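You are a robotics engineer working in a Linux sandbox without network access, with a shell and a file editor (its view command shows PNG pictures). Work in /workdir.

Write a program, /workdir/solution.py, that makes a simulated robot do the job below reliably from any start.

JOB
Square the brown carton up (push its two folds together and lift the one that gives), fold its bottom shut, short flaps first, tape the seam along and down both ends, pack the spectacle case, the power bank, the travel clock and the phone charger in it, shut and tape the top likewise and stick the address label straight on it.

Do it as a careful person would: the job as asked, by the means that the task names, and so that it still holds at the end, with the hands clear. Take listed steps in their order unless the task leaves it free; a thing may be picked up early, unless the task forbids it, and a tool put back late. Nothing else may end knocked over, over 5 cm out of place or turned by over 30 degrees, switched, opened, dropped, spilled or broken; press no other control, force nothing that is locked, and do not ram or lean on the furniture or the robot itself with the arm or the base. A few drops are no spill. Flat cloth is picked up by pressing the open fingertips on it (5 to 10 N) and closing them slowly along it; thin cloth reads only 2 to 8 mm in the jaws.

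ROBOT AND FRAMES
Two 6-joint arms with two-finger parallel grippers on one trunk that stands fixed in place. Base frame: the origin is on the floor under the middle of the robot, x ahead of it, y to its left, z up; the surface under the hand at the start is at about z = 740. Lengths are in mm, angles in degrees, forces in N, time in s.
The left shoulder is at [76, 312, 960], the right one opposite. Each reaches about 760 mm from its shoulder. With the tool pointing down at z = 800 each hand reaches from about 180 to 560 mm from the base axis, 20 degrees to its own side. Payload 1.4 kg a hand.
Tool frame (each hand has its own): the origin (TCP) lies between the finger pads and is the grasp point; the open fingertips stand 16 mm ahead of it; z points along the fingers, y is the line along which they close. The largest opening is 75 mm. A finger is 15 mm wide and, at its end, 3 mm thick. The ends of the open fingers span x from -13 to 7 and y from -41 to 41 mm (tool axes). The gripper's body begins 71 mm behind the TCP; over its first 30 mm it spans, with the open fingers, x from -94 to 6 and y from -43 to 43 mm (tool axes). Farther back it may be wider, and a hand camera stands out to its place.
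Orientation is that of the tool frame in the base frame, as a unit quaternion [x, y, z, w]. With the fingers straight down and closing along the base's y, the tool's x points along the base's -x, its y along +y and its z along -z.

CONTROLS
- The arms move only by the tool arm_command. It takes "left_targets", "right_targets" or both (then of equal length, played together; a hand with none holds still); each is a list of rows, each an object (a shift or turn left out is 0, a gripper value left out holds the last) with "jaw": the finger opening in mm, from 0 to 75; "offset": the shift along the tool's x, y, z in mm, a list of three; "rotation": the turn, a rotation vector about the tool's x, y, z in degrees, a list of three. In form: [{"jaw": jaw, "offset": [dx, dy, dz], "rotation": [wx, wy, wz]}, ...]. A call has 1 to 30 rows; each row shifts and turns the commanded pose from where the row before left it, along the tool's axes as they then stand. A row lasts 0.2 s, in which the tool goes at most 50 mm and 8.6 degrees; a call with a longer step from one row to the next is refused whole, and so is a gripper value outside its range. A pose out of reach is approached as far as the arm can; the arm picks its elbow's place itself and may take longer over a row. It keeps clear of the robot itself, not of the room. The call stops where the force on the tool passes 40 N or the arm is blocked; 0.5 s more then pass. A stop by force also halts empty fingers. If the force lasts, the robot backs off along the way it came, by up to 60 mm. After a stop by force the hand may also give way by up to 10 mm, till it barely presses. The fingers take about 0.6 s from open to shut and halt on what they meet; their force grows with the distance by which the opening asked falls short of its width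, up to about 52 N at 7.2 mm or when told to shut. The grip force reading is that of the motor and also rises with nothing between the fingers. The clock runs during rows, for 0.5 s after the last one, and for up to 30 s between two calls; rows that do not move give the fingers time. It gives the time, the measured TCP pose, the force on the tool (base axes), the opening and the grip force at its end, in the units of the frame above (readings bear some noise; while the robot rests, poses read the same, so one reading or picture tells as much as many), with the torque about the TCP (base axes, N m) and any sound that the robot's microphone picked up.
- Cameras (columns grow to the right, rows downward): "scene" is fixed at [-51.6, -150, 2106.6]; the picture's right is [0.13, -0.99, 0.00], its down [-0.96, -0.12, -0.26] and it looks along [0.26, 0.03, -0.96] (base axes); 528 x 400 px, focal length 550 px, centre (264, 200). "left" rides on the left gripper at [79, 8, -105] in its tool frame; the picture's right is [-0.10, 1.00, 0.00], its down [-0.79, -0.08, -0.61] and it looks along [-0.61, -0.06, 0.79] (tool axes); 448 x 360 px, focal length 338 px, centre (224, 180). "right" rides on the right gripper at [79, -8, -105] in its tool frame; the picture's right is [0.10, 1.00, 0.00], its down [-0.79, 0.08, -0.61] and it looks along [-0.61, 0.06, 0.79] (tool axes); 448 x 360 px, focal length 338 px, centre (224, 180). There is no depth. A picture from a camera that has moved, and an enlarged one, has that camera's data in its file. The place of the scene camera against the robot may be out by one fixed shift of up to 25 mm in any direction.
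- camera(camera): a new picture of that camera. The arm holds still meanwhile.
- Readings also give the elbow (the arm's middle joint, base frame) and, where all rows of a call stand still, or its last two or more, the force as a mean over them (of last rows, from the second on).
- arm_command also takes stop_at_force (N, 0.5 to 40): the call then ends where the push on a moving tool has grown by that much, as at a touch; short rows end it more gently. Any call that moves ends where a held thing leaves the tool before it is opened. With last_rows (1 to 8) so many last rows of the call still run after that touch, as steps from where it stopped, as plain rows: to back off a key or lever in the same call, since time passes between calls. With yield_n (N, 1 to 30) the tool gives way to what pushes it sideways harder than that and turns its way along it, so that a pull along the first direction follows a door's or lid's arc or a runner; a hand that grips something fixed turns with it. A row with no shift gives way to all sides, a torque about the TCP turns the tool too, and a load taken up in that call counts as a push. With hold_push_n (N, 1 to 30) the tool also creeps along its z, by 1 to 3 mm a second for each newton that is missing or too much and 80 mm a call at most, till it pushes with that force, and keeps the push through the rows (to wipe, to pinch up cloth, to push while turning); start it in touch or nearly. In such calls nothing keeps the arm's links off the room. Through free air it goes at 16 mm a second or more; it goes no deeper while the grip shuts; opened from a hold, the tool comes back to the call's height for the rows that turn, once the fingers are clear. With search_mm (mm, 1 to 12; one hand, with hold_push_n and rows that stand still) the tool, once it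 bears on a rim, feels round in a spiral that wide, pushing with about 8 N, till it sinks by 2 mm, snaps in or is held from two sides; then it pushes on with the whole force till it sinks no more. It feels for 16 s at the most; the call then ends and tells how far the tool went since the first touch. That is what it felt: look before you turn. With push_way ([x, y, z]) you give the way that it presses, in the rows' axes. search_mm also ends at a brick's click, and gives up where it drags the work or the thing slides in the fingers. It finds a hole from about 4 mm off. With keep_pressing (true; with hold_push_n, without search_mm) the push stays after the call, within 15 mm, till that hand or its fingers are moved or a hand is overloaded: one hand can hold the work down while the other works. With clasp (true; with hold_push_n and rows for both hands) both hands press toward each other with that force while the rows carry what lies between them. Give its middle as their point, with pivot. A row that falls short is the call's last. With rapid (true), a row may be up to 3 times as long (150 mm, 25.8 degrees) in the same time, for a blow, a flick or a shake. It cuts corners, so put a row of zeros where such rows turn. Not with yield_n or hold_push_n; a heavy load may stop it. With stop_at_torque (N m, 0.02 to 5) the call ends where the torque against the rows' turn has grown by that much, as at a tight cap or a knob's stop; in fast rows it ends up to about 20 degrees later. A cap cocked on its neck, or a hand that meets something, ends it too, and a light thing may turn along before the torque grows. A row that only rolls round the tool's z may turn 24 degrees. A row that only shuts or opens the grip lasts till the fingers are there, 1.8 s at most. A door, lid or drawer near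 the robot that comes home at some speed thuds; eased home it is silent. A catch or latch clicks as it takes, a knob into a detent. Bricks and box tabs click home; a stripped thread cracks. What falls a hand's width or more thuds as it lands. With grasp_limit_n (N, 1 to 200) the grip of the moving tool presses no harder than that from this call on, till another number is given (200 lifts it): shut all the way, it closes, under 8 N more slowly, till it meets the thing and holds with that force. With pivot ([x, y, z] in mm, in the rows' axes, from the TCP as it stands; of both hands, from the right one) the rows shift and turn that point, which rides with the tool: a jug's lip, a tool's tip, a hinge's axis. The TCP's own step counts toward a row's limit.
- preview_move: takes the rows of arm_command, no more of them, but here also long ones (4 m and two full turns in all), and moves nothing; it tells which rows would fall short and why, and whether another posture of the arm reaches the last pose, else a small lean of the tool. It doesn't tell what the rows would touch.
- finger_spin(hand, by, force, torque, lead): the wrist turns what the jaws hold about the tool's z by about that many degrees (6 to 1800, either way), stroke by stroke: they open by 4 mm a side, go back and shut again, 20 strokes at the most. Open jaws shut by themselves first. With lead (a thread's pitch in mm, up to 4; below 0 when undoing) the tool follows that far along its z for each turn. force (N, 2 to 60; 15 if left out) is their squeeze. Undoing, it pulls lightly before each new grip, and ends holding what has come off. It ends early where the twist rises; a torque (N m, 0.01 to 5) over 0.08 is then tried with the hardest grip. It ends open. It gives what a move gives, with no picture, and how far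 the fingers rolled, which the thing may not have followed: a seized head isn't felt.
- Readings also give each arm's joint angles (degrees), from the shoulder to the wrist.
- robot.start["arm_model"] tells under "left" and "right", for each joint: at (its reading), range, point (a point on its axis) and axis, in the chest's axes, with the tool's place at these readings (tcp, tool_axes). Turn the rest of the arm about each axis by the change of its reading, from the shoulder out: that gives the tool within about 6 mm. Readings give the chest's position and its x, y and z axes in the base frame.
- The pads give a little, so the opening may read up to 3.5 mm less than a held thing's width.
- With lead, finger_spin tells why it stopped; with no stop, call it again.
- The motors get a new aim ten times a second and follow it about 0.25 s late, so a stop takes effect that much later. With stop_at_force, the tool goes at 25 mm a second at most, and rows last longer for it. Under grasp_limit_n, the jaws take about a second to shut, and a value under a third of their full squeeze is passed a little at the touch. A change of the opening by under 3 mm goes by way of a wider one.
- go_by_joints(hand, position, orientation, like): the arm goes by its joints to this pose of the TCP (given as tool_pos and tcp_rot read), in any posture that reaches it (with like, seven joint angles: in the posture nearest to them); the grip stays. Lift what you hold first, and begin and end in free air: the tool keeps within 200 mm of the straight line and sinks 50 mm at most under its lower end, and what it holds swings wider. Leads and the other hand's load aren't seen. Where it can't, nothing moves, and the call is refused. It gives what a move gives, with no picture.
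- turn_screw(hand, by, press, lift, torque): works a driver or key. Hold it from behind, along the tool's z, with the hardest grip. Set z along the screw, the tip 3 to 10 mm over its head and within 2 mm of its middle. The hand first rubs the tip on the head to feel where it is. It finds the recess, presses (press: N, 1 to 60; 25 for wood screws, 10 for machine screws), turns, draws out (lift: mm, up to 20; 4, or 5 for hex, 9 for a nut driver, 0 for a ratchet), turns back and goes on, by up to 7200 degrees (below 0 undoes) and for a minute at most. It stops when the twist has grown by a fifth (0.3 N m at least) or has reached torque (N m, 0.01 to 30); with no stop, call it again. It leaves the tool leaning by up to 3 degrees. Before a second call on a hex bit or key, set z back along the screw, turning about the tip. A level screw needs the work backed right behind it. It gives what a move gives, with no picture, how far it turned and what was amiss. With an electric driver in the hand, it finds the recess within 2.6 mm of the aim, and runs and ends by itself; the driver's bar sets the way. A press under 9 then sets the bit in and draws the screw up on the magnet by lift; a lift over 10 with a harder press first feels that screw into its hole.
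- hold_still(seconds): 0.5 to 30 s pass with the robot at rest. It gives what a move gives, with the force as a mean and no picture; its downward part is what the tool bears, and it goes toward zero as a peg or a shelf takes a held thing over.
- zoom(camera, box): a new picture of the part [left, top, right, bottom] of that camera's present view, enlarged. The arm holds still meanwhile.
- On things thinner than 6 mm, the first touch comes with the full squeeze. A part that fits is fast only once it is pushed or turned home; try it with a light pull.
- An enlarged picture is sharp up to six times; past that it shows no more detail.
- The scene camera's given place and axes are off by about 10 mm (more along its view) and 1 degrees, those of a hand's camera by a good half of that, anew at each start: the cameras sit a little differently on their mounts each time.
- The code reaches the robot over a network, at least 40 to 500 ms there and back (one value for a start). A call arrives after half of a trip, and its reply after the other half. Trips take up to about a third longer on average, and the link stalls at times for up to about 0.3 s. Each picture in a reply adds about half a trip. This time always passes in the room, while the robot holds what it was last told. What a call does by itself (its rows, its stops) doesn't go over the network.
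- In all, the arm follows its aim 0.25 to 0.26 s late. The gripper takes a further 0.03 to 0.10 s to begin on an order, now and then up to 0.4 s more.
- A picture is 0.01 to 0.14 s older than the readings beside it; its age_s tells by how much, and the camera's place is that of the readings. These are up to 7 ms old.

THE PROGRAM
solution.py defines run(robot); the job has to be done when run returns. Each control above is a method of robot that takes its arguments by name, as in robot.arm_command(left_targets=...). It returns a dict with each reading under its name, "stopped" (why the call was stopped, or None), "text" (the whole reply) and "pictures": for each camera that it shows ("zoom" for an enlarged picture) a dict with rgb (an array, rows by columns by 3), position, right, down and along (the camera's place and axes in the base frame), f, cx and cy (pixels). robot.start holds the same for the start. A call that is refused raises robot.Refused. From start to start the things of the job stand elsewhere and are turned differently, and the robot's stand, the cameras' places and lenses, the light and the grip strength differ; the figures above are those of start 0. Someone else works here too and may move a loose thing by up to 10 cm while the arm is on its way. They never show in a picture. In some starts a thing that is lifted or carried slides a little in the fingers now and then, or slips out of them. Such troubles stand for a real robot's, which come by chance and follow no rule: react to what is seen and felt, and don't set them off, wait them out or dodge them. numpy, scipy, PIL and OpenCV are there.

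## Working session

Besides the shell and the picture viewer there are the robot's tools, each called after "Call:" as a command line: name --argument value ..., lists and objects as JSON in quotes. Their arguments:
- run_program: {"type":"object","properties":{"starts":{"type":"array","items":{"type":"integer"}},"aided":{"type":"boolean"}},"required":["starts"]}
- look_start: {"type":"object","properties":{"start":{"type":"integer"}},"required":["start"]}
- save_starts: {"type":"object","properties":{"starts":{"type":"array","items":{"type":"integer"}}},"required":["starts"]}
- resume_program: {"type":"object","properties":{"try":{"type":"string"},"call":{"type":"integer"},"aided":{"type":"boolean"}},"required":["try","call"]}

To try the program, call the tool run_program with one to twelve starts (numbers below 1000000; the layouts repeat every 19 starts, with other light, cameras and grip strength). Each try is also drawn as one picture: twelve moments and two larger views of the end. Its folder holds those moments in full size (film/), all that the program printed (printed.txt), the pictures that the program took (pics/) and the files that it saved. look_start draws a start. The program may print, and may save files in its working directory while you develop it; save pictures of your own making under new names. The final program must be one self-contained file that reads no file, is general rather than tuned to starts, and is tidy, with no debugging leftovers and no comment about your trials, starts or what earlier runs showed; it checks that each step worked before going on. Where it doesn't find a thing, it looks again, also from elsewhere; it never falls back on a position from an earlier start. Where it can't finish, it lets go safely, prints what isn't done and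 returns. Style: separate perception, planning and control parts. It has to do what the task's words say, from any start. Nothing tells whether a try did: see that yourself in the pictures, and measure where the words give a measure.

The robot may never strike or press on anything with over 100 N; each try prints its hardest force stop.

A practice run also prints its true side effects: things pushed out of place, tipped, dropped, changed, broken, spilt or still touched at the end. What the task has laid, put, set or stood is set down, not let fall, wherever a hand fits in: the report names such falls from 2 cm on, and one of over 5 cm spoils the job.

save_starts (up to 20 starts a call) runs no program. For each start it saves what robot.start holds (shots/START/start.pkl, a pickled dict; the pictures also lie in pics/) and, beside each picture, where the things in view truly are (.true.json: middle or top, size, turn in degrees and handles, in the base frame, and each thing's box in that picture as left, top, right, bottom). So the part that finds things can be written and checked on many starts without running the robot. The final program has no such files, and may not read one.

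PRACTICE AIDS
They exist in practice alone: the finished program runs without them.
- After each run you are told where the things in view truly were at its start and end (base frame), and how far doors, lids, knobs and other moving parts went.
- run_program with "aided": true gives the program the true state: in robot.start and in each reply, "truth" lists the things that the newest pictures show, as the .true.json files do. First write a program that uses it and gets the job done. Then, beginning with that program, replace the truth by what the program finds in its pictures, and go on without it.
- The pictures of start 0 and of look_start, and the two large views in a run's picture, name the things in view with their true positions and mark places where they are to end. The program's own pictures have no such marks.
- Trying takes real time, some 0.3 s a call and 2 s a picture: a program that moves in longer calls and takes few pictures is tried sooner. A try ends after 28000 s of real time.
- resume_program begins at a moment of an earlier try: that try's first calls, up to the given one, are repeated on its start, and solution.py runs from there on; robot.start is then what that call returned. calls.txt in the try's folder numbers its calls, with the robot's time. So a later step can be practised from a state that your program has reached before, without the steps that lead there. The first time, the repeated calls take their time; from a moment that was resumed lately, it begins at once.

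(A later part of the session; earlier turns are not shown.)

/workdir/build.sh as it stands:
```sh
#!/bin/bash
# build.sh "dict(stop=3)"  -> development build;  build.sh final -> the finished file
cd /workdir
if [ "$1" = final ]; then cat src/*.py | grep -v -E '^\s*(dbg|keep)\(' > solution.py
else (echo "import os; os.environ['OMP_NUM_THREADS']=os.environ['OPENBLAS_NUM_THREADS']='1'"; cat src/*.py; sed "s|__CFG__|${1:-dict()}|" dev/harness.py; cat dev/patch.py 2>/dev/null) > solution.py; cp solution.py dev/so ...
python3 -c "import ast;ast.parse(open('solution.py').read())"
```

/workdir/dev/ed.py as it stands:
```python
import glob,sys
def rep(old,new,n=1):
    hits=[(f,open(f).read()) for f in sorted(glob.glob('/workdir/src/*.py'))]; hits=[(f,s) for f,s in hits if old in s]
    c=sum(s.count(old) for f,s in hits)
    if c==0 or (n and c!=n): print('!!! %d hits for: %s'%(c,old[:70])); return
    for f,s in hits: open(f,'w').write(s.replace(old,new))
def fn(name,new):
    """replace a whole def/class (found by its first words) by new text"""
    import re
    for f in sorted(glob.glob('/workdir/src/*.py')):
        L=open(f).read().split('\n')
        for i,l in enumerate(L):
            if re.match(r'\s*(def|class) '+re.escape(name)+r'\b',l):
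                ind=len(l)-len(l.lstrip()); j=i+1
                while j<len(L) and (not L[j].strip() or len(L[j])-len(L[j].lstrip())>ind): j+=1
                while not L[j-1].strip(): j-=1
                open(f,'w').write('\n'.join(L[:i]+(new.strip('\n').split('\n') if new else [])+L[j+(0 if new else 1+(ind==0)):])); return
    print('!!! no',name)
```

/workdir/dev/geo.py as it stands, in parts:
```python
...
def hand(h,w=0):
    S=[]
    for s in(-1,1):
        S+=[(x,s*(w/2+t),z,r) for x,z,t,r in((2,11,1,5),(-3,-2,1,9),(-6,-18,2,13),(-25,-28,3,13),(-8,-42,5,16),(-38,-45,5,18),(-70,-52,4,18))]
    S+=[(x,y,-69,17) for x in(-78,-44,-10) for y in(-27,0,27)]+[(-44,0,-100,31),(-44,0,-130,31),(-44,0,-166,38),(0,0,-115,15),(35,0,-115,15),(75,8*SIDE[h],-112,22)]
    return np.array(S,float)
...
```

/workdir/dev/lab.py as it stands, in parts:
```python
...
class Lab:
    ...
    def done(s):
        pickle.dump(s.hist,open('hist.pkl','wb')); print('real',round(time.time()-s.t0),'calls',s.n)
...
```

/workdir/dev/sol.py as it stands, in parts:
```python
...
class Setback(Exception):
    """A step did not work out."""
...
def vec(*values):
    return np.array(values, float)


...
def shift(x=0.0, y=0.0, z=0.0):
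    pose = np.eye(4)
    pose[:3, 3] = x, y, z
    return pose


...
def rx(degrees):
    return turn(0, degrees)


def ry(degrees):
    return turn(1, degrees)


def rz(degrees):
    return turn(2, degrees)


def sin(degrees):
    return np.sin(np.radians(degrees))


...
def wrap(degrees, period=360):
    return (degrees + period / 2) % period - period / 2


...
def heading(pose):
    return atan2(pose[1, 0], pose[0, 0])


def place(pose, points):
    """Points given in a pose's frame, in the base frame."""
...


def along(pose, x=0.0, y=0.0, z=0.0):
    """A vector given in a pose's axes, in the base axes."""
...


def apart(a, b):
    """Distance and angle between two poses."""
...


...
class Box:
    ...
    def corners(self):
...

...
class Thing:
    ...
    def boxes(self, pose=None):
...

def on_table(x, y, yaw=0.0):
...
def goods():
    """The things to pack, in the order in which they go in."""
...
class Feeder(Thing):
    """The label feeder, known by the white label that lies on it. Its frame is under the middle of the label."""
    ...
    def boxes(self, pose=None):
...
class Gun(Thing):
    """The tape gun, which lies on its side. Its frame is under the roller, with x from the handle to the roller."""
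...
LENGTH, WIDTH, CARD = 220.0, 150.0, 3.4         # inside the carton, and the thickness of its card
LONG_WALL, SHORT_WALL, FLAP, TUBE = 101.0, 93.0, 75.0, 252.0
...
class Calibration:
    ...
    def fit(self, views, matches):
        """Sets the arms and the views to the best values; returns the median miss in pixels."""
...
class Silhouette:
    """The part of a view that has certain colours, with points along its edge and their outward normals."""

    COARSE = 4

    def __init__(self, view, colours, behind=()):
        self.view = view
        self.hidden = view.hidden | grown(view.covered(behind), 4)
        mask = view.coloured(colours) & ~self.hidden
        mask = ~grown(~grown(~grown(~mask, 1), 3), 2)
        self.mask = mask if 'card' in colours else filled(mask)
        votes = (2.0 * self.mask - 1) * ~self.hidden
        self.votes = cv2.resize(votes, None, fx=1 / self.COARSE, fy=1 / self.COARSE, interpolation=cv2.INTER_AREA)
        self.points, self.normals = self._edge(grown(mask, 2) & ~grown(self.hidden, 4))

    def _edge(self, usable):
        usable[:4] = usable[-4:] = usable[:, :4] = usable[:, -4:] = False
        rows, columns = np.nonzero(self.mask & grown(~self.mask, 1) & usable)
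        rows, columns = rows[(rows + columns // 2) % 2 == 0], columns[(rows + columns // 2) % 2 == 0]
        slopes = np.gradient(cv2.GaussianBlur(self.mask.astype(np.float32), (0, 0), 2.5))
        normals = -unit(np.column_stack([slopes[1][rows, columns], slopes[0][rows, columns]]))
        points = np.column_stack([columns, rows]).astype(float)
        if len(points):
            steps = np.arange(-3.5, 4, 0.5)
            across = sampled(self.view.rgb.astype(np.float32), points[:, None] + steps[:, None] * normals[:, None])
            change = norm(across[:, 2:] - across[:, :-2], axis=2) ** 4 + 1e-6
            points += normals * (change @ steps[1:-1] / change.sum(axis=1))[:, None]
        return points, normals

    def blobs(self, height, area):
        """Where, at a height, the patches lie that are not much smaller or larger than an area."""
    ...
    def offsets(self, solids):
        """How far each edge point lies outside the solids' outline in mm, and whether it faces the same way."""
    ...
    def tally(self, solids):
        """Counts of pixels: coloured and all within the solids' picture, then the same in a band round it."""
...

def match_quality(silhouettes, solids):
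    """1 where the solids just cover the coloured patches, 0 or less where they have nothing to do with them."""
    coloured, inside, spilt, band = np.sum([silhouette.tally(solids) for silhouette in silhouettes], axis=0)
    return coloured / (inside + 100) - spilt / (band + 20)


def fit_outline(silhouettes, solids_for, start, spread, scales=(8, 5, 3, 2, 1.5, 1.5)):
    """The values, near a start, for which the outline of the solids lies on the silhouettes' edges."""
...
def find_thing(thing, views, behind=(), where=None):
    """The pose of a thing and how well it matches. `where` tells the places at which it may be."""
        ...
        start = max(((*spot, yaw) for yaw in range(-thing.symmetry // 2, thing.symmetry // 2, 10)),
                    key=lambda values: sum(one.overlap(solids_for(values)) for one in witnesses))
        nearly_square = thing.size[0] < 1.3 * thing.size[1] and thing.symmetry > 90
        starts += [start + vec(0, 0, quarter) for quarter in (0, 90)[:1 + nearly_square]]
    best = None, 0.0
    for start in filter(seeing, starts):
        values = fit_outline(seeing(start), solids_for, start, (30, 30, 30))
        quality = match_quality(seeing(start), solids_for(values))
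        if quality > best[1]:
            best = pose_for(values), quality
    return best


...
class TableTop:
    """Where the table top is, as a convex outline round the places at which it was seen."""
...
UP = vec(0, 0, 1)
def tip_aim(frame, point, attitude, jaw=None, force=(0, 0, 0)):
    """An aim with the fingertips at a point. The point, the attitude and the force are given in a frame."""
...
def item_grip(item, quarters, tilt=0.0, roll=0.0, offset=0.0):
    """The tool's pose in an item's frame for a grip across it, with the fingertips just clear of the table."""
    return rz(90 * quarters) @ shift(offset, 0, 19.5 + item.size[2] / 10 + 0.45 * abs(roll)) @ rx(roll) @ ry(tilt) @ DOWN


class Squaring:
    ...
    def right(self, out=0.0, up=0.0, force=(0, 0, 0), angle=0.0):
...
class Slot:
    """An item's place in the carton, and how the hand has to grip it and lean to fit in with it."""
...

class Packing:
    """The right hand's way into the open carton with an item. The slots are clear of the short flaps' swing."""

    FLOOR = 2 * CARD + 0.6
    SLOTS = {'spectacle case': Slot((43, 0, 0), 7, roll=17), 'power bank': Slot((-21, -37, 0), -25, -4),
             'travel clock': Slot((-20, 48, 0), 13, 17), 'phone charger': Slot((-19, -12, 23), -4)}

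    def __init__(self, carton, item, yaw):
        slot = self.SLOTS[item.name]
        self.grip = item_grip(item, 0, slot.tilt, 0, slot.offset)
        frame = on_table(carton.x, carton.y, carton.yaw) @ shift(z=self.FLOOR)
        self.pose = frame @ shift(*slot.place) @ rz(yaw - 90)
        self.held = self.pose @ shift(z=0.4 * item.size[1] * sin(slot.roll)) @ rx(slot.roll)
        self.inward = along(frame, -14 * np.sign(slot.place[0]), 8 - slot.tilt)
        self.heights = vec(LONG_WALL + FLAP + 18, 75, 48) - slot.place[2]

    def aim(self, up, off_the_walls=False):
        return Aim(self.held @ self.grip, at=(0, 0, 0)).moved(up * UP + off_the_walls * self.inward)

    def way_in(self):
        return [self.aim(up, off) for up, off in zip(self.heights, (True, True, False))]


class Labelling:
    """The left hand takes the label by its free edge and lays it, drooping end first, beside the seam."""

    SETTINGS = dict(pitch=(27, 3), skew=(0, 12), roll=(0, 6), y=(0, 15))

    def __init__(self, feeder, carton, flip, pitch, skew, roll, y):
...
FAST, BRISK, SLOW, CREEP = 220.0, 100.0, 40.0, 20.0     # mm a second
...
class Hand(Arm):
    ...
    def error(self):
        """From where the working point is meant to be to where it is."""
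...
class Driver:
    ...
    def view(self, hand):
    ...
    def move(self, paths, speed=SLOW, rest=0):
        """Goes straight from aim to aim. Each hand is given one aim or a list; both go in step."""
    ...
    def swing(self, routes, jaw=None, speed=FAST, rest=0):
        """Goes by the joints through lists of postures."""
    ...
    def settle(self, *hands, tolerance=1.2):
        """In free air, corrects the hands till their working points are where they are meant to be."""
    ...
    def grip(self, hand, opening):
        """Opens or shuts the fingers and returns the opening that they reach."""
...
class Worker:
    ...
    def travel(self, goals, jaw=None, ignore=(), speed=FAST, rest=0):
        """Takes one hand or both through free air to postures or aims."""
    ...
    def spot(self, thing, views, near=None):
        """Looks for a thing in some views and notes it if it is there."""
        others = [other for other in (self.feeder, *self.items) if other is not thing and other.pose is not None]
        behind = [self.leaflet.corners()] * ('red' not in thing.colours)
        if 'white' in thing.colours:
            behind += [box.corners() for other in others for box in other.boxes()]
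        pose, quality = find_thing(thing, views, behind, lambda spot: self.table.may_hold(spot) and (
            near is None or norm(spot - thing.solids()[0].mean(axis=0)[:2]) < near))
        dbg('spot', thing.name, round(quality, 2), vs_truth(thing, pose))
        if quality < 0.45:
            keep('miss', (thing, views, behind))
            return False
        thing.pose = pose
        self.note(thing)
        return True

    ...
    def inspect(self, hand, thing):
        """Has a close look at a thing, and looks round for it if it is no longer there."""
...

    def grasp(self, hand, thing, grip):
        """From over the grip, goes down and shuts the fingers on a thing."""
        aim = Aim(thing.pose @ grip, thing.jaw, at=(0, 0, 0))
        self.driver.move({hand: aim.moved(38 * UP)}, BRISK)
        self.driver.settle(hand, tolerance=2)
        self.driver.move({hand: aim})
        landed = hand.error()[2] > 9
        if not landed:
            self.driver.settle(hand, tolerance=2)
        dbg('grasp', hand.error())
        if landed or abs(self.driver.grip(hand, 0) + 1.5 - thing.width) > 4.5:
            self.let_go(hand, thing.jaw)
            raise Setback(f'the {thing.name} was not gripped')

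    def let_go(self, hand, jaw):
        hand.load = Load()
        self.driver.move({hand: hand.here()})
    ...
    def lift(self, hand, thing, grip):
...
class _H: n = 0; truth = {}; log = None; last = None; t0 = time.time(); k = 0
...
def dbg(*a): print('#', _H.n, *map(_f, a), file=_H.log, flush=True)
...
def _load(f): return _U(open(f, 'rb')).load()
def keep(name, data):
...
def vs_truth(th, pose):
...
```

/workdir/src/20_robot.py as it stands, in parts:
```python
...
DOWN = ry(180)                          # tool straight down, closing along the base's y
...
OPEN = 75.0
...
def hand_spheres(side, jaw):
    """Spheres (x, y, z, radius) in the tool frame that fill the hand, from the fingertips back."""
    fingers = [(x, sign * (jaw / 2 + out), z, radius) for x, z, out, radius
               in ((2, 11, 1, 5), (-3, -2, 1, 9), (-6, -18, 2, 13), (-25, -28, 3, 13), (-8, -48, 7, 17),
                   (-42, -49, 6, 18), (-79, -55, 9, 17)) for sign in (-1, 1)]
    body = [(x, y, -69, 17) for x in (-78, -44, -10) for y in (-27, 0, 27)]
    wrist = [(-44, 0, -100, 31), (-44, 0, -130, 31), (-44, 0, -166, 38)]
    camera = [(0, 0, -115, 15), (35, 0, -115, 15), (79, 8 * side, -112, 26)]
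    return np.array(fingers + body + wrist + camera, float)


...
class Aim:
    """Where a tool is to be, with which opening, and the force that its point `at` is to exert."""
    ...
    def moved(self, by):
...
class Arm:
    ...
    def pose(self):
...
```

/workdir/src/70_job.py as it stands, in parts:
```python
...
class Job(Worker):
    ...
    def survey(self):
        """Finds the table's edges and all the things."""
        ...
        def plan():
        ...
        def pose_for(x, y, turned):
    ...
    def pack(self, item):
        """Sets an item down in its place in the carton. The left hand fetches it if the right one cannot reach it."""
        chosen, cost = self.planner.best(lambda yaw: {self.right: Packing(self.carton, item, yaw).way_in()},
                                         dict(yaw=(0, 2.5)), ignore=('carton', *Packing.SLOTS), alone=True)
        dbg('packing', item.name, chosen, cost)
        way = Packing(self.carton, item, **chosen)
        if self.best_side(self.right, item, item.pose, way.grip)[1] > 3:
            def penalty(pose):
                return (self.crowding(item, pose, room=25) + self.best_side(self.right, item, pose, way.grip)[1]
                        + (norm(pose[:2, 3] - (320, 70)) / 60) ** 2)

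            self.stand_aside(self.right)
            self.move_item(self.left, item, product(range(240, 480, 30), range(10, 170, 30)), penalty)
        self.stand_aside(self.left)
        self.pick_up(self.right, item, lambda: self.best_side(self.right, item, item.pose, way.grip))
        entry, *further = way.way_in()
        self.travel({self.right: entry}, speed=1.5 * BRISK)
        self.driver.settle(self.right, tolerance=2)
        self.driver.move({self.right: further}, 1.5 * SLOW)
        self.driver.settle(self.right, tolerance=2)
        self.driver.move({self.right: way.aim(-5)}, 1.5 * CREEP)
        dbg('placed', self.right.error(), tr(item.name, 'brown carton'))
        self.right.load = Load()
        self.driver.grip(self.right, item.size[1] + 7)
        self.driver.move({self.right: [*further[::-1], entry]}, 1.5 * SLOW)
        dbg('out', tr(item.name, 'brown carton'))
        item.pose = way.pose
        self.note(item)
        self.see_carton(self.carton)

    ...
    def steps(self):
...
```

```bash
cd /workdir && python3 - <<'EOF'
import sys; sys.path.insert(0,'dev')
from ed import *
fn('hover','''
    def displaced(self, hand, thing, grip):
        """How far, and by what angle, a look from where the hand is finds a grip on a thing to have moved."""
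        before = thing.pose
        if not self.spot(thing, [self.driver.view(hand)], near=130):
            return vec(np.inf, np.inf)
        turned = heading(inv(before) @ thing.pose)
        thing.pose = thing.pose @ rz(wrap(turned, thing.symmetry) - turned)
        return vec(*apart(before @ grip, thing.pose @ grip))

    def hover(self, hand, thing, grip):
        """Brings the open hand over its grip on a thing; tells whether the thing is still there."""
        self.travel({hand: Aim(thing.pose @ grip).moved(self.HOVER * UP)}, OPEN, rest=2)
        return (self.displaced(hand, thing, grip) < (15, 12)).all()
''')
fn('grasp','''
    def grasp(self, hand, thing, grip):
        """From over the grip, goes down and shuts the fingers on a thing; tells whether they have it as planned."""
        aim = Aim(thing.pose @ grip, thing.jaw, at=(0, 0, 0))
        self.driver.move({hand: aim.moved(38 * UP)}, BRISK)
        self.driver.settle(hand, tolerance=2)
        self.driver.move({hand: aim})
        if hand.error()[2] < 9:
            self.driver.settle(hand, tolerance=2)
            dbg('grasp', hand.error())
            if ((self.displaced(hand, thing, grip) < (8, 12)).all()
                    and abs(self.driver.grip(hand, 0) + 1.5 - thing.width) < 4.5):
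                return True
        self.let_go(hand, thing.jaw)
        return False
''')
fn('pick_up','''
    def pick_up(self, hand, thing, plan):
        """Lifts a thing by the grip that `plan` gives first; plans anew if the thing is found to have moved."""
        for _ in range(4):
            grip, *further = plan()
            if self.hover(hand, thing, grip) and self.grasp(hand, thing, grip):
                self.lift(hand, thing, grip)
                return (grip, *further)
            self.inspect(hand, thing)
        raise Setback(f'the {thing.name} could not be gripped')
''')
fn('Packing','''
class Packing:
    """The right hand's way into the open carton with an item. The slots are clear of the short flaps' swing."""

    FLOOR = 2 * CARD + 0.6
    SLOTS = {'spectacle case': Slot((27, 0, 0), 7, roll=10), 'power bank': Slot((-19, -37, 0), -25, -4),
             'travel clock': Slot((-19, 48, 0), 13, 17), 'phone charger': Slot((-18, -12, 23), -4)}

    def __init__(self, carton, item, yaw):
        slot = self.SLOTS[item.name]
        self.grip, self.yaw = item_grip(item, 0, slot.tilt, 0, slot.offset), yaw
        self.frame = on_table(carton.x, carton.y, carton.yaw) @ shift(z=self.FLOOR)
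        self.pose = self.frame @ shift(*slot.place) @ rz(yaw - 90)
        self.held = self.pose @ shift(z=0.4 * item.size[1] * sin(slot.roll)) @ rx(slot.roll)
        self.inward = along(self.frame, -14 * np.sign(slot.place[0]), 8 - slot.tilt)
        self.heights = vec(LONG_WALL + FLAP + 18, 75, 48) - slot.place[2]

    def aim(self, up, off_the_walls=False):
        return Aim(self.held @ self.grip, at=(0, 0, 0)).moved(up * UP + off_the_walls * self.inward)

    def way_in(self):
        return [self.aim(up, off) for up, off in zip(self.heights, (True, True, False))]

    def making_room(self):
        """The shut fingers' way to slide the spectacle case up to the far wall, where the open hand does not fit."""
        return [tip_aim(self.frame, (x, -3, z), ry(-7) @ rz(self.yaw - 90) @ DOWN, 0)
                for x, z in ((10, 56), (-14, 52), (-14, 17), (20, 17), (8, 20), (8, 70))]
''')
rep('''        self.driver.move({self.right: [*further[::-1], entry]}, 1.5 * SLOW)
''','''        self.driver.move({self.right: further[-1]})
        if item is self.items[0]:
            self.driver.move({self.right: way.making_room()})
        self.driver.move({self.right: [further[0], entry]}, BRISK)
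''')
EOF
./build.sh "dict(stop=16)"
```

```text
(no output)
```

Call:
resume_program --try "076_start9" --call 244 --aided true

```text
start 9: the program ran to its end; ended at 852 s after 138 calls; force stops 0; side effects: lost case was dropped, not set down; lost bank was dropped, not set down; spectacle case was let fall 32 cm into its place; power bank was let fall 34 cm into its place; picture: runs/080_start9/film.png
truly, at the start (base frame, mm): spectacle case middle [219.0, 194.0, 757.0], turned 149.0 degrees; brown carton inside top [295.0, -145.0, 818.0], turned -90.0 degrees; power bank middle [363.0, 45.0, 751.0], turned 102.0 degrees; travel clock middle [380.0, 220.0, 753.0], turned 115.0 degrees; phone charger middle [497.0, 243.0, 754.0], turned 21.0 degrees; address label middle [510.0, 120.0, 815.0], turned -90.0 degrees; brown carton left bottom flap middle [255.0, -110.0, 748.0], turned to 0.0 degrees (shut 90.0, open 0.0); brown carton left wall middle [340.0, -110.0, 748.0], turned to 2.0 degrees (shut 90.0, open 0.0); brown carton front bottom flap middle [251.0, -145.0, 742.0], turned to 0.0 degrees (shut 90.0, open 0.0); brown carton left top flap middle [425.0, -110.0, 748.0], turned to 0.0 degrees (shut 90.0, open 0.0); brown carton back wall middle [340.0, -295.0, 751.0], turned to 178.0 degrees (shut 90.0, open 0.0); brown carton back bottom flap middle [251.0, -295.0, 751.0], turned to 0.0 degrees (shut 90.0, open 0.0); brown carton front top flap middle [429.0, -145.0, 742.0], turned to 0.0 degrees (shut 90.0, open 0.0); brown carton back top flap middle [429.0, -295.0, 751.0], turned to 0.0 degrees (shut 90.0, open 0.0); carton leaflet middle [569.0, -210.0, 883.0], turned -90.0 degrees; label feeder middle [536.0, 120.0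, 777.0], turned -90.0 degrees
truly, at the end (base frame, mm): brown carton middle [275.0, -270.0, 792.0], turned 103.0 degrees; spectacle case middle [320.0, -256.0, 764.0], turned -175.0 degrees; brown carton inside top [349.0, -253.0, 748.0], turned 103.0 degrees; power bank middle [384.0, -228.0, 758.0], turned -179.0 degrees; travel clock middle [395.0, -320.0, 760.0], turned 124.0 degrees; phone charger middle [497.0, 243.0, 754.0], turned 21.0 degrees; address label middle [510.0, 120.0, 815.0], turned -90.0 degrees; brown carton front top flap middle [275.0, -270.0, 881.0], turned to 0.3 degrees (shut 90.0, open 0.0); brown carton left top flap middle [376.0, -363.0, 877.0], turned to -0.5 degrees (shut 90.0, open 0.0); brown carton back top flap middle [428.0, -237.0, 881.0], turned to -4.6 degrees (shut 90.0, open 0.0); brown carton right top flap middle [323.0, -143.0, 877.0], turned to -3.0 degrees (shut 90.0, open 0.0); brown carton left wall middle [375.0, -363.0, 792.0], turned to 90.9 degrees (shut 90.0, open 0.0); brown carton back wall middle [425.0, -237.0, 792.0], turned to 89.1 degrees (shut 90.0, open 0.0); brown carton right wall middle [324.0, -145.0, 792.0], turned to 90.9 degrees (shut 90.0, open 0.0); brown carton front bottom flap middle [312.0, -262.0, 742.0], turned to 90.1 degrees (shut 90.0, open 0.0); brown carton left bottom flap middle [367.0, -325.0, 746.0], turned to 89.8 degrees (shut 90.0, open 0.0)
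truly, parts that move: brown carton left bottom flap turns from 90 (shut) to 0 (open) degrees: 0 at the start, 0 to 92.4 on the way, 89.8 at the end; brown carton left wall turns from 90 (shut) to 0 (open) degrees: 2 at the start, 2 to 91.3 on the way, 90.9 at the end; brown carton front bottom flap turns from 90 (shut) to 0 (open) degrees: 0 at the start, 0 to 90.5 on the way, 90.1 at the end; brown carton left top flap turns from 90 (shut) to 0 (open) degrees: 0 at the start, -5.1 to 1.1 on the way, -0.5 at the end; brown carton back wall turns from 90 (shut) to 0 (open) degrees: 178 at the start, 88.7 to 178 on the way, 89.1 at the end; brown carton back bottom flap turns from 90 (shut) to 0 (open) degrees: 0 at the start, 0 to 90.1 on the way, 90 at the end; brown carton front top flap turns from 90 (shut) to 0 (open) degrees: 0 at the start, -1.4 to 0.3 on the way, 0.3 at the end; brown carton back top flap turns from 90 (shut) to 0 (open) degrees: 0 at the start, -16.4 to 0.8 on the way, -4.6 at the end
13@281 14@334 FAIL 14 packing the travel clock 382 Setback('the carton is not as it should be')
real 223 cpu 37
```

```bash
cd /workdir && dev/l
```

```text
== runs/080_start9
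# 244 packing spectacle case {yaw=1.4} 1.3 
# 245 shift plan spectacle case [2. 1.9 47. 47.2]
# 247 spot spectacle case 1.0 222,199/60 err 2.6,4.6/0.5
# 251 grasp [1.1 1. 0.4]
# 252 spot spectacle case 0.9 222,200/60 err 2.8,5.7/0.6
# 263 spot spectacle case 0.9 317,65/45 err -2.7,2.2/0.1
# 267 grasp [-0.4 -0.7 -1.8]
# 268 spot spectacle case 1.0 318,65/45 err -2.4,1.9/-0.3
# 273 placed [0.2 -0.7 3.9] carton 480,-126,792 y-89 t90 e case 429,-124,770 y1 t12
# 277 out carton 480,-126,792 y-89 t90 e case 449,-122,765 y4 t0
# 280 carton 0.8 404,-123/1.1 c89.3 f[0 0 0 0] err [1. 3.2 1.9] | bbf:90? carton 480,-126,792 y-89 t90 fbf:90? lw:91
# 281 packing power bank {yaw=1.5} 1.7 r0J6=112
# 282 shift plan power bank [0.2 0. ]
# 284 spot power bank 0.9 330,318/44 err 3.5,5.9/0.2
# 289 grasp [-1. 0.4 -0.8]
# 290 spot power bank 0.0 none
# 295 spot power bank 0.9 243,276/47 err 0.8,3.1/0.0
# 295 shift plan power bank [0.7 0.5 111. 111.7]
# 297 spot power bank 1.0 244,277/47 err 1.8,4.3/0.3
# 301 grasp [0.8 0.2 -0.4]
# 302 spot power bank 1.0 244,278/47 err 2.0,4.5/0.1
# 313 spot power bank 0.9 321,73/48 err 0.9,6.7/0.7
# 319 grasp [0.4 0.1 -0.3]
# 320 spot power bank 0.8 318,69/48 err -2.2,3.4/0.7
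# 327 placed [-1.9 -0.9 4. ] carton 480,-126,792 y-89 t90 r bank 385,-158,760 y2 t2
# 330 out carton 478,-127,792 y-90 t90 r bank 383,-156,759 y1 t4
# 333 carton 0.8 401,-124/0.9 c89.3 f[0 0 0 0] err [-0.1 3.5 1.9] | bbf:90? carton 478,-127,792 y-90 t90 fbf:90? lw:91
# 334 packing travel clock {yaw=1.1} 0.6 
# 335 shift plan travel clock [1.1 0. 1.6 0.7]
# 337 spot travel clock 0.9 382,223/25 err 2.0,3.3/0.4
# 341 grasp [-0.5 -1. -1.5]
# 342 spot travel clock 0.9 382,223/25 err 1.7,3.1/-0.0
# 353 spot travel clock 0.9 322,65/45 err -3.9,1.3/0.3
# 359 grasp [-0.1 -0.9 -1.7]
# 360 spot travel clock 1.0 323,65/45 err -3.4,0.9/0.0
# 370 placed [-1.2 1.6 3.7] clock 382,-76,762 y-88 t3 carton 478,-127,792 y-90 t90
# 373 out clock 386,-94,940 y-88 t2 carton 484,-142,972 y-89 t89
374 arm l[302,50,1116] w75 r[287,-272,1077] w64 bbf:90 btf:-16 carton 188,-223,1087 y80 t80 fbf:90 ltf:-5 lw:91 !! the right forearm leant on something, up to 6 N
# 376 carton 0.3 956,-4/84.1 c89.3 f[0 0 0 0] err [759.6 142.4 -293.1] | bbf:90 btf:-16 carton 188,-223,1087 y80 t80 fbf:90 ltf:-5 lw:91
377 arm l[208,97,1146] w75 r[260,-298,1125] w66 bbf:90 btf:-15 carton 149,-289,1105 y104 t69 fbf:90 lw:91 !! the right forearm leant on something, up to 6 N
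# 379 carton 0.3 737,-181/-21.3 c89.3 f[0 0 0 0] err [516.5 137.1 -311.1] | bbf:90 btf:-15 carton 149,-289,1105 y104 t69 fbf:90 lw:91
380 arm l[279,29,1135] w75 r[296,-295,1134] w75 bbf:90 btf:-5 carton 275,-270,792 y103 t90 fbf:90 lw:91 !! the right forearm leant on something, up to 5 N | heard: thud, 
# 382 carton 0.2 922,-39/-32.1 c89.3 f[0 0 0 0] err [582.2 273. 1.9] | bbf:90? btf:-5 carton 275,-270,792 y103 t90 fbf:90 lw:91 rtf:-3
```

```bash
cd /workdir && grep -E "^(36[6-9]|37[0-4]) " runs/080_start9/log.txt | sed -E 's/ (bw|rw|lbf|rbf|bbf|fbf|lw):[0-9]+\??//g' | cut -c1-200; ls runs/080_start9/pics | tail -14; cat dev/mont.py
```

```text
366 arm r[380,-85,818] w53 carton 478,-127,792 y-90 t90 
367 arm r[383,-87,814] w53 carton 478,-127,792 y-90 t90 
368 arm r[381,-86,815] w53 carton 478,-127,792 y-90 t90 
369 arm r[383,-87,816] w53 carton 478,-127,792 y-90 t90 
370 arm r[383,-84,767] w53 carton 478,-127,792 y-90 t90 
371 arm r[383,-84,767] w57 carton 479,-127,792 y-90 t90 
372 arm r[372,-92,805] w59 carton 468,-132,827 y-89 t89 
373 arm r[388,-105,949] w59 carton 484,-142,972 y-89 t89 
374 arm l[302,50,1116] w75 r[287,-272,1077] w64 btf:-16 carton 188,-223,1087 y80 t80 ltf:-5 !! the right forearm leant on something, up to 6 N
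427_right.json
427_right.png
443_left.json
443_left.png
444_right.json
444_right.png
446_left.json
446_left.png
447_right.json
447_right.png
449_left.json
449_left.png
450_right.json
450_right.png
#!/usr/bin/env python3
"""mont.py out cols scale files..."""
import sys,cv2,numpy as np,os
out,cols,sc=sys.argv[1],int(sys.argv[2]),float(sys.argv[3])
ims=[]
for f in sys.argv[4:]:
    im=cv2.imread(f)
    if im is None: continue
    im=cv2.resize(im,None,fx=sc,fy=sc,interpolation=cv2.INTER_AREA if sc<1 else cv2.INTER_CUBIC)
    cv2.putText(im,os.path.basename(f)[:-4],(3,14),0,.5,(0,255,255),1); ims.append(im)
H=max(i.shape[0] for i in ims);W=max(i.shape[1] for i in ims)
rows=(len(ims)+cols-1)//cols
M=np.zeros((rows*H,cols*W,3),np.uint8)
for k,i in enumerate(ims): M[k//cols*H:k//cols*H+i.shape[0],k%cols*W:k%cols*W+i.shape[1]]=i
cv2.imwrite('/workdir/v/'+out+'.png',M); print(M.shape)
```

```bash
cd /workdir && python3 dev/mont.py a 2 1.3 runs/080_start9/pics/443_left.png runs/080_start9/pics/444_right.png runs/080_start9/pics/446_left.png runs/080_start9/pics/447_right.png
```

```text
(936, 1164, 3)
```

View /workdir/v/a.png

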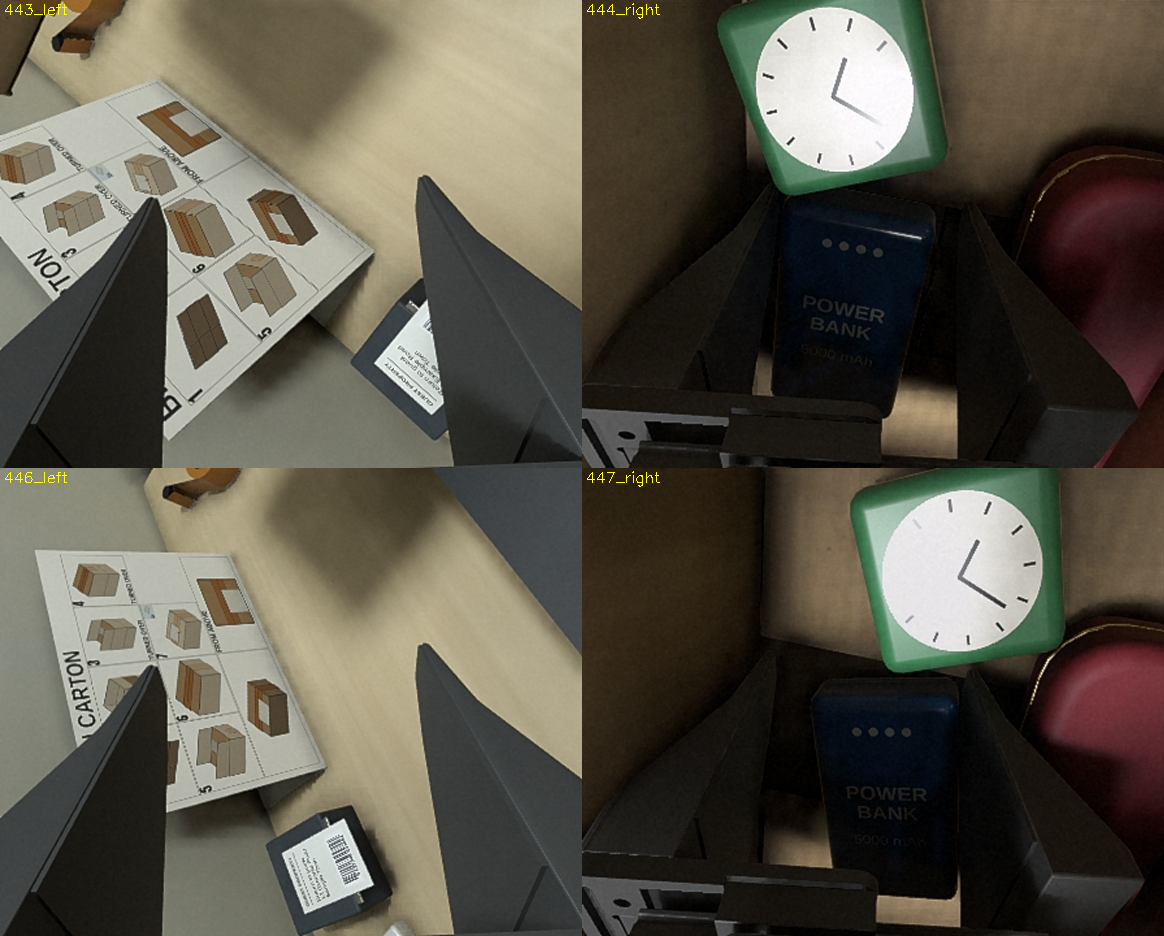

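```bash
cd /workdir
python3 - <<'EOF'
import sys; sys.path.insert(0,'dev')
from ed import *
rep("(-79, -55, 9, 17)","(-82, -52, 9, 17)")
rep("Slot((-19, -37, 0), -25, -4)","Slot((-19, -43, 0), -28, -6)")
rep("Slot((-19, 48, 0), 13, 17)","Slot((-19, 41, 0), 15, 12)")
rep("Slot((-18, -12, 23), -4)","Slot((-18, -15, 23), -7)")
rep("19.5 + item.size[2] / 10","21.5 + item.size[2] / 10")
rep('''        self.driver.grip(self.right, item.size[1] + 7)
''','''        if self.driver.grip(self.right, item.width + 7) < item.width + 5.5:
            self.driver.grip(self.right, self.right.width - 1.5)    # or the fingers would wedge in the carton
''')
EOF
./build.sh "dict(stop=19)"
```

```text
(no output)
```

Call:
resume_program --try "080_start9" --call 281 --aided true

```text
start 9: the program ran to its end; ended at 932 s after 147 calls; force stops 0; side effects: none; picture: runs/081_start9/film.png
truly, at the start (base frame, mm): spectacle case middle [219.0, 194.0, 757.0], turned 149.0 degrees; brown carton inside top [295.0, -145.0, 818.0], turned -90.0 degrees; power bank middle [363.0, 45.0, 751.0], turned 102.0 degrees; travel clock middle [380.0, 220.0, 753.0], turned 115.0 degrees; phone charger middle [497.0, 243.0, 754.0], turned 21.0 degrees; address label middle [510.0, 120.0, 815.0], turned -90.0 degrees; brown carton left bottom flap middle [255.0, -110.0, 748.0], turned to 0.0 degrees (shut 90.0, open 0.0); brown carton left wall middle [340.0, -110.0, 748.0], turned to 2.0 degrees (shut 90.0, open 0.0); brown carton front bottom flap middle [251.0, -145.0, 742.0], turned to 0.0 degrees (shut 90.0, open 0.0); brown carton left top flap middle [425.0, -110.0, 748.0], turned to 0.0 degrees (shut 90.0, open 0.0); brown carton back wall middle [340.0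, -295.0, 751.0], turned to 178.0 degrees (shut 90.0, open 0.0); brown carton back bottom flap middle [251.0, -295.0, 751.0], turned to 0.0 degrees (shut 90.0, open 0.0); brown carton front top flap middle [429.0, -145.0, 742.0], turned to 0.0 degrees (shut 90.0, open 0.0); brown carton back top flap middle [429.0, -295.0, 751.0], turned to 0.0 degrees (shut 90.0, open 0.0); carton leaflet middle [569.0, -210.0, 883.0], turned -90.0 degrees; label feeder middle [536.0, 120.0, 777.0], turned -90.0 degrees
truly, at the end (base frame, mm): brown carton middle [476.0, -127.0, 792.0], turned -90.0 degrees; spectacle case middle [448.0, -124.0, 764.0], turned 0.0 degrees; brown carton inside top [399.0, -127.0, 748.0], turned -90.0 degrees; power bank middle [381.0, -164.0, 759.0], turned 6.0 degrees; travel clock middle [381.0, -84.0, 760.0], turned -88.0 degrees; phone charger middle [497.0, 243.0, 754.0], turned 21.0 degrees; address label middle [510.0, 120.0, 815.0], turned -90.0 degrees; brown carton left top flap middle [399.0, -15.0, 877.0], turned to 1.1 degrees (shut 90.0, open 0.0); brown carton back top flap middle [322.0, -124.0, 881.0], turned to -0.3 degrees (shut 90.0, open 0.0); brown carton left wall middle [399.0, -14.0, 792.0], turned to 91.2 degrees (shut 90.0, open 0.0); red tape gun middle [384.0, -601.0, 769.0], turned 19.0 degrees; brown carton right top flap middle [400.0, -238.0, 877.0], turned to 0.0 degrees (shut 90.0, open 0.0); brown carton back wall middle [322.0, -124.0, 792.0], turned to 88.8 degrees (shut 90.0, open 0.0); brown carton left bottom flap middle [398.0, -52.0, 746.0], turned to 90.0 degrees (shut 90.0, open 0.0); brown carton front top flap middle [477.0, -127.0, 881.0], turned to -0.6 degrees (shut 90.0, open 0.0); brown carton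 right wall middle [399.0, -238.0, 792.0], turned to 91.2 degrees (shut 90.0, open 0.0)
truly, parts that move: brown carton left bottom flap turns from 90 (shut) to 0 (open) degrees: 0 at the start, 0 to 92.4 on the way, 90 at the end; brown carton left wall turns from 90 (shut) to 0 (open) degrees: 2 at the start, 2 to 91.2 on the way, 91.2 at the end; brown carton front bottom flap turns from 90 (shut) to 0 (open) degrees: 0 at the start, 0 to 90.5 on the way, 90.3 at the end; brown carton left top flap turns from 90 (shut) to 0 (open) degrees: 0 at the start, 0 to 1.1 on the way, 1.1 at the end; brown carton back wall turns from 90 (shut) to 0 (open) degrees: 178 at the start, 88.8 to 178 on the way, 88.8 at the end; brown carton back bottom flap turns from 90 (shut) to 0 (open) degrees: 0 at the start, 0 to 90.1 on the way, 90.1 at the end; brown carton front top flap turns from 90 (shut) to 0 (open) degrees: 0 at the start, -0.6 to 0.3 on the way, -0.6 at the end; brown carton back top flap turns from 90 (shut) to 0 (open) degrees: 0 at the start, -0.3 to 0.8 on the way, -0.3 at the end
14@331 15@373 FAIL 15 packing the phone charger 428 Setback('the phone charger could not be gripped')
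real 277 cpu 42
```

```bash
cd /workdir && dev/l | grep -v -E "spot|shift plan|grasp"
```

```text
== runs/081_start9
# 281 packing power bank {yaw=1.6} 2.4 r0J6=112
# 324 placed [-2.1 0.4 3.9] carton 480,-126,792 y-89 t90 r bank 385,-163,760 y3 t3
# 327 out carton 477,-127,792 y-90 t90 r bank 382,-164,759 y3 t0
# 330 carton 0.8 401,-125/0.4 c89.3 f[0 0 0 0] err [1.1 1.8 1.9] | bbf:90? carton 477,-127,792 y-90 t90 fbf:90? lw:91
# 331 packing travel clock {yaw=1.3} 1.0 
# 366 placed [-1.7 1.7 5.5] clock 382,-84,764 y-88 t3 carton 477,-127,792 y-90 t90
# 369 out clock 381,-84,760 y-88 t0 carton 476,-127,792 y-90 t90
# 372 carton 0.9 401,-124/0.7 c89.3 f[0 0 0 0] err [1.4 2.9 1.9] | bbf:90 carton 476,-127,792 y-90 t90 fbf:90? lw:91
# 373 packing phone charger {yaw=1.1} 0.8 
```

```bash
cd /workdir && dev/l | tail -22 | head -14; grep -E "^(38[0-6]) " runs/081_start9/log.txt | cut -c1-40; ls runs/081_start9/k_* | tail -5; ls runs/081_start9/pics/*.png | tail -3
```

```text
# 372 carton 0.9 401,-124/0.7 c89.3 f[0 0 0 0] err [1.4 2.9 1.9] | bbf:90 carton 476,-127,792 y-90 t90 fbf:90? lw:91
# 373 packing phone charger {yaw=1.1} 0.8 
# 374 shift plan phone charger [4.4 4.5 0.4 0.4]
# 376 spot phone charger 0.9 500,240/-69 err 3.1,-3.5/-0.1
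# 379 grasp [-0.8 0.4 -1.5]
# 380 spot phone charger 0.8 503,239/24 err 5.9,-4.3/-87.5
# 385 spot phone charger 0.8 500,240/-69 err 2.6,-2.8/0.2
# 385 shift plan phone charger [3.9 4. 0.5 0.3]
# 387 spot phone charger 0.9 500,239/-69 err 3.1,-3.5/-0.3
# 393 grasp [0.7 -1.3 -0.5]
# 394 spot phone charger 0.7 499,232/26 err 2.5,-11.0/-85.5
# 399 spot phone charger 0.9 319,212/120 err -177.8,-31.4/8.9
# 399 shift plan phone charger [0.2 0. ]
# 401 spot phone charger 0.8 248,218/-101 err -248.7,-25.5/-31.5
381 arm l[500,237,762] w75 bbf:90? bw:89
382 arm l[500,237,762] w75 bbf:90? bw:89
383 arm l[498,237,832] w75 bbf:90? bw:89
384 arm l[459,255,937] w75 bbf:90? bw:89
386 arm l[496,234,834] w75 bbf:90? bw:89
runs/081_start9/k_0405_miss.pkl
runs/081_start9/k_0407_miss.pkl
runs/081_start9/k_0409_miss.pkl
runs/081_start9/k_0411_miss.pkl
runs/081_start9/k_0413_miss.pkl
runs/081_start9/pics/495_right.png
runs/081_start9/pics/497_left.png
runs/081_start9/pics/498_right.png
```

```bash
cd /workdir && dev/l | tail -9; ls runs/081_start9/pics/*_left.png | awk -F/ '{print $NF}' | tr '\n' ' '; grep -n "camera" runs/081_start9/calls.txt | tail -24 | head -9 | cut -c1-120
```

```text
# 401 spot phone charger 0.8 248,218/-101 err -248.7,-25.5/-31.5
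# 403 spot phone charger 0.6 334,392/1 err -163.0,148.8/69.6
# 403 shift plan phone charger [0.2 0. ]
# 405 spot phone charger 0.0 335,406/-23 err -162.5,163.4/45.6
# 407 spot phone charger 0.4 221,292/141 err -276.1,49.4/30.1
# 409 spot phone charger 0.0 none
# 411 spot phone charger 0.0 none
# 413 spot phone charger 0.0 none
# 428 spot phone charger 0.9 498,239/-68 err 0.6,-4.2/0.9
348_left.png 353_left.png 359_left.png 361_left.png 366_left.png 396_left.png 401_left.png 407_left.png 440_left.png 445_left.png 449_left.png 454_left.png 456_left.png 464_left.png 469_left.png 471_left.png 473_left.png 475_left.png 477_left.png 479_left.png 481_left.png 483_left.png 485_left.png 488_left.png 491_left.png 494_left.png 497_left.png 372:372 846.5 s camera
376:376 865.4 s camera
380:380 869.4 s camera
385:385 874.9 s camera
387:387 882.7 s camera
394:394 889.4 s camera
399:399 895.1 s camera
401:401 902.1 s camera
403:403 904.4 s camera
```

```bash
cd /workdir && P=runs/081_start9/pics; python3 dev/mont.py a 3 0.9 $P/445_left.png $P/449_left.png $P/464_left.png $P/469_left.png $P/471_left.png $P/473_left.png
```

```text
(648, 1209, 3)
```

View /workdir/v/a.png

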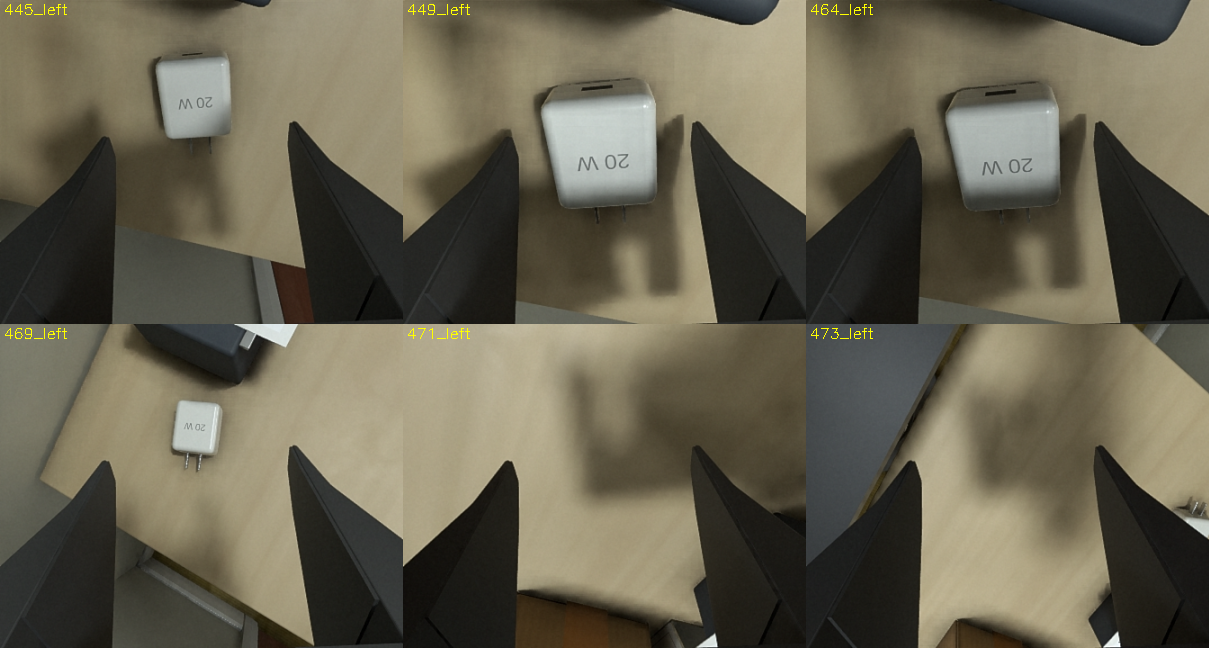

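```bash
cd /workdir && python3 - <<'EOF'
import sys; sys.path.insert(0,'dev')
from ed import *
rep('''        self.points, self.normals = self._edge(''','''        self.points, self.normals, self.sharp = self._edge(''')
rep('''        points = np.column_stack([columns, rows]).astype(float)
        if len(points):
''','''        points, sharp = np.column_stack([columns, rows]).astype(float), np.zeros(len(rows), bool)
        if len(points):
''')
rep('''            points += normals * (change @ steps[1:-1] / change.sum(axis=1))[:, None]
        return points, normals
''','''            points += normals * (change @ steps[1:-1] / change.sum(axis=1))[:, None]
            sharp = np.abs(np.log((across[:, :4].mean(axis=1) + 4) / (across[:, -4:].mean(axis=1) + 4))).max(axis=1) > 0.09
        return points, normals, sharp
''')
rep('''    """The part of a view that has certain colours, with points along its edge and their outward normals."""''',
'''    """The part of a view that has certain colours, with points along its edge, their normals and which are sharp."""''')
fn('match_quality','''
def match_quality(silhouettes, solids):
    """1 where the solids just cover coloured patches with sharp edges, 0 or less where they have nothing to do with them."""
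    coloured, inside, spilt, band = np.sum([silhouette.tally(solids) for silhouette in silhouettes], axis=0)
    sharp = np.concatenate([one.sharp[np.abs(one.offsets(solids)[0]) < 6] for one in silhouettes])
    return (coloured / (inside + 100) - spilt / (band + 20)) * min(sharp.sum() / (0.6 * len(sharp) + 5), 1)
''')
rep('''        if quality > best[1]:
            best = pose_for(values), quality
    return best
''','''        if thing.pose is not None and start is starts[0] and abs(values[2] - start[2]) < 15:
            quality *= 1.2
        if quality > best[1]:
            best = pose_for(values), quality
    return best
''')
rep("(self.displaced(hand, thing, grip) < (8, 12)).all()","(self.displaced(hand, thing, grip) < (14, 20)).all()")
rep('''        if quality < 0.45:
            keep('miss', (thing, views, behind))
''','''        keep('spot', (thing, views[:2], behind, pose))
        if quality < 0.45:
''')
EOF
./build.sh "dict(stop=19)"; ls runs/*/k_*survey.pkl | wc -l; dev/py <<'EOF'
import glob
sol._H.log=sys.stdout
for f in sorted(glob.glob('runs/081_start9/k_*miss.pkl'))[:2]:
    (th,views,behind),truth=sol._load(f); p,q=find_thing(th,views,behind); print(f,q)
seen={}
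for f in sorted(glob.glob('runs/*/k_*survey.pkl')): seen[f.split('start')[1].split('/')[0]]=f
for s,f in seen.items():
    try: (views,leaf),truth=sol._load(f)
    except Exception as e: print(f,e); continue
    sol._H.truth=truth; o=[]
    try:
      tb=TableTop(views,leaf.pose[0,3]+20); done=[]
      for th in (Feeder(),Gun(),*goods()):
        behind=[leaf.corners()]*('red' not in th.colours)
        if 'white' in th.colours: behind+=[b.corners() for t in done for b in t.boxes()]
        p,q=find_thing(th,views,behind,tb.may_hold); th.pose=p
        if 'gun' not in th.name: done.append(th)
        o.append('%.2f %s'%(q,vs_truth(th,p).split('err')[-1]))
    except Exception as e: o.append(repr(e))
    print(s,' | '.join(o))
EOF
```

```text
11
runs/081_start9/k_0289_miss.pkl 0.0
runs/081_start9/k_0405_miss.pkl 0.2925215854842693
9 IndexError('index 11 is out of bounds for axis 0 with size 11')
0 IndexError('index 11 is out of bounds for axis 0 with size 11')
12 IndexError('index 11 is out of bounds for axis 0 with size 11')
5 IndexError('index 11 is out of bounds for axis 0 with size 11')
```

```bash
cd /workdir && cat > dev/t_survey.py <<'EOF'
import glob
sol._H.log=sys.stdout
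seen={}
for f in sorted(glob.glob('runs/*/k_*survey.pkl')): seen[f.split('start')[1].split('/')[0]]=f
for s,f in seen.items():
    (views,leaf),truth=sol._load(f)
    for v in views: v._kinds=None
    sol._H.truth=truth; o=[]
    try:
      tb=TableTop(views,leaf.pose[0,3]+20); done=[]
      for th in (Feeder(),Gun(),*goods()):
        behind=[leaf.corners()]*('red' not in th.colours)
        if 'white' in th.colours: behind+=[b.corners() for t in done for b in t.boxes()]
        p,q=find_thing(th,views,behind,tb.may_hold); th.pose=p
        if 'gun' not in th.name: done.append(th)
        o.append('%.2f %s'%(q,vs_truth(th,p).split('err')[-1]))
    except Exception as e: o.append(repr(e))
    print(s,' | '.join(o))
EOF
dev/py < dev/t_survey.py
```

```text
9 0.72  0.6,2.3/0.4 | 0.84  4.5,1.7/-0.9 | 0.92  1.0,-0.7/0.6 | 0.85  0.1,1.5/0.2 | 0.89  0.4,1.6/0.3 | 0.88  1.0,-4.1/0.8
0 0.73  -0.8,4.3/-7.6 | 0.81  0.4,-2.8/0.1 | 0.93  1.1,-1.7/0.0 | 0.87  -1.3,-2.4/1.1 | 0.77  0.3,-1.0/0.3 | 0.95  -8.4,1.7/0.3
12 0.78  -3.8,0.6/0.2 | 0.87  -3.4,7.4/-1.7 | 0.86  -2.8,4.1/-2.3 | 0.80  0.9,1.2/2.0 | 0.76  -0.0,1.0/-1.4 | 0.86  1.0,-4.9/5.7
5 0.72  2.5,-0.9/-0.6 | 0.79  -3.0,1.1/1.9 | 0.86  2.8,1.3/-1.2 | 0.83  0.9,0.2/2.3 | 0.85  1.9,1.4/-1.1 | 0.82  -0.4,-8.5/-0.4
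```

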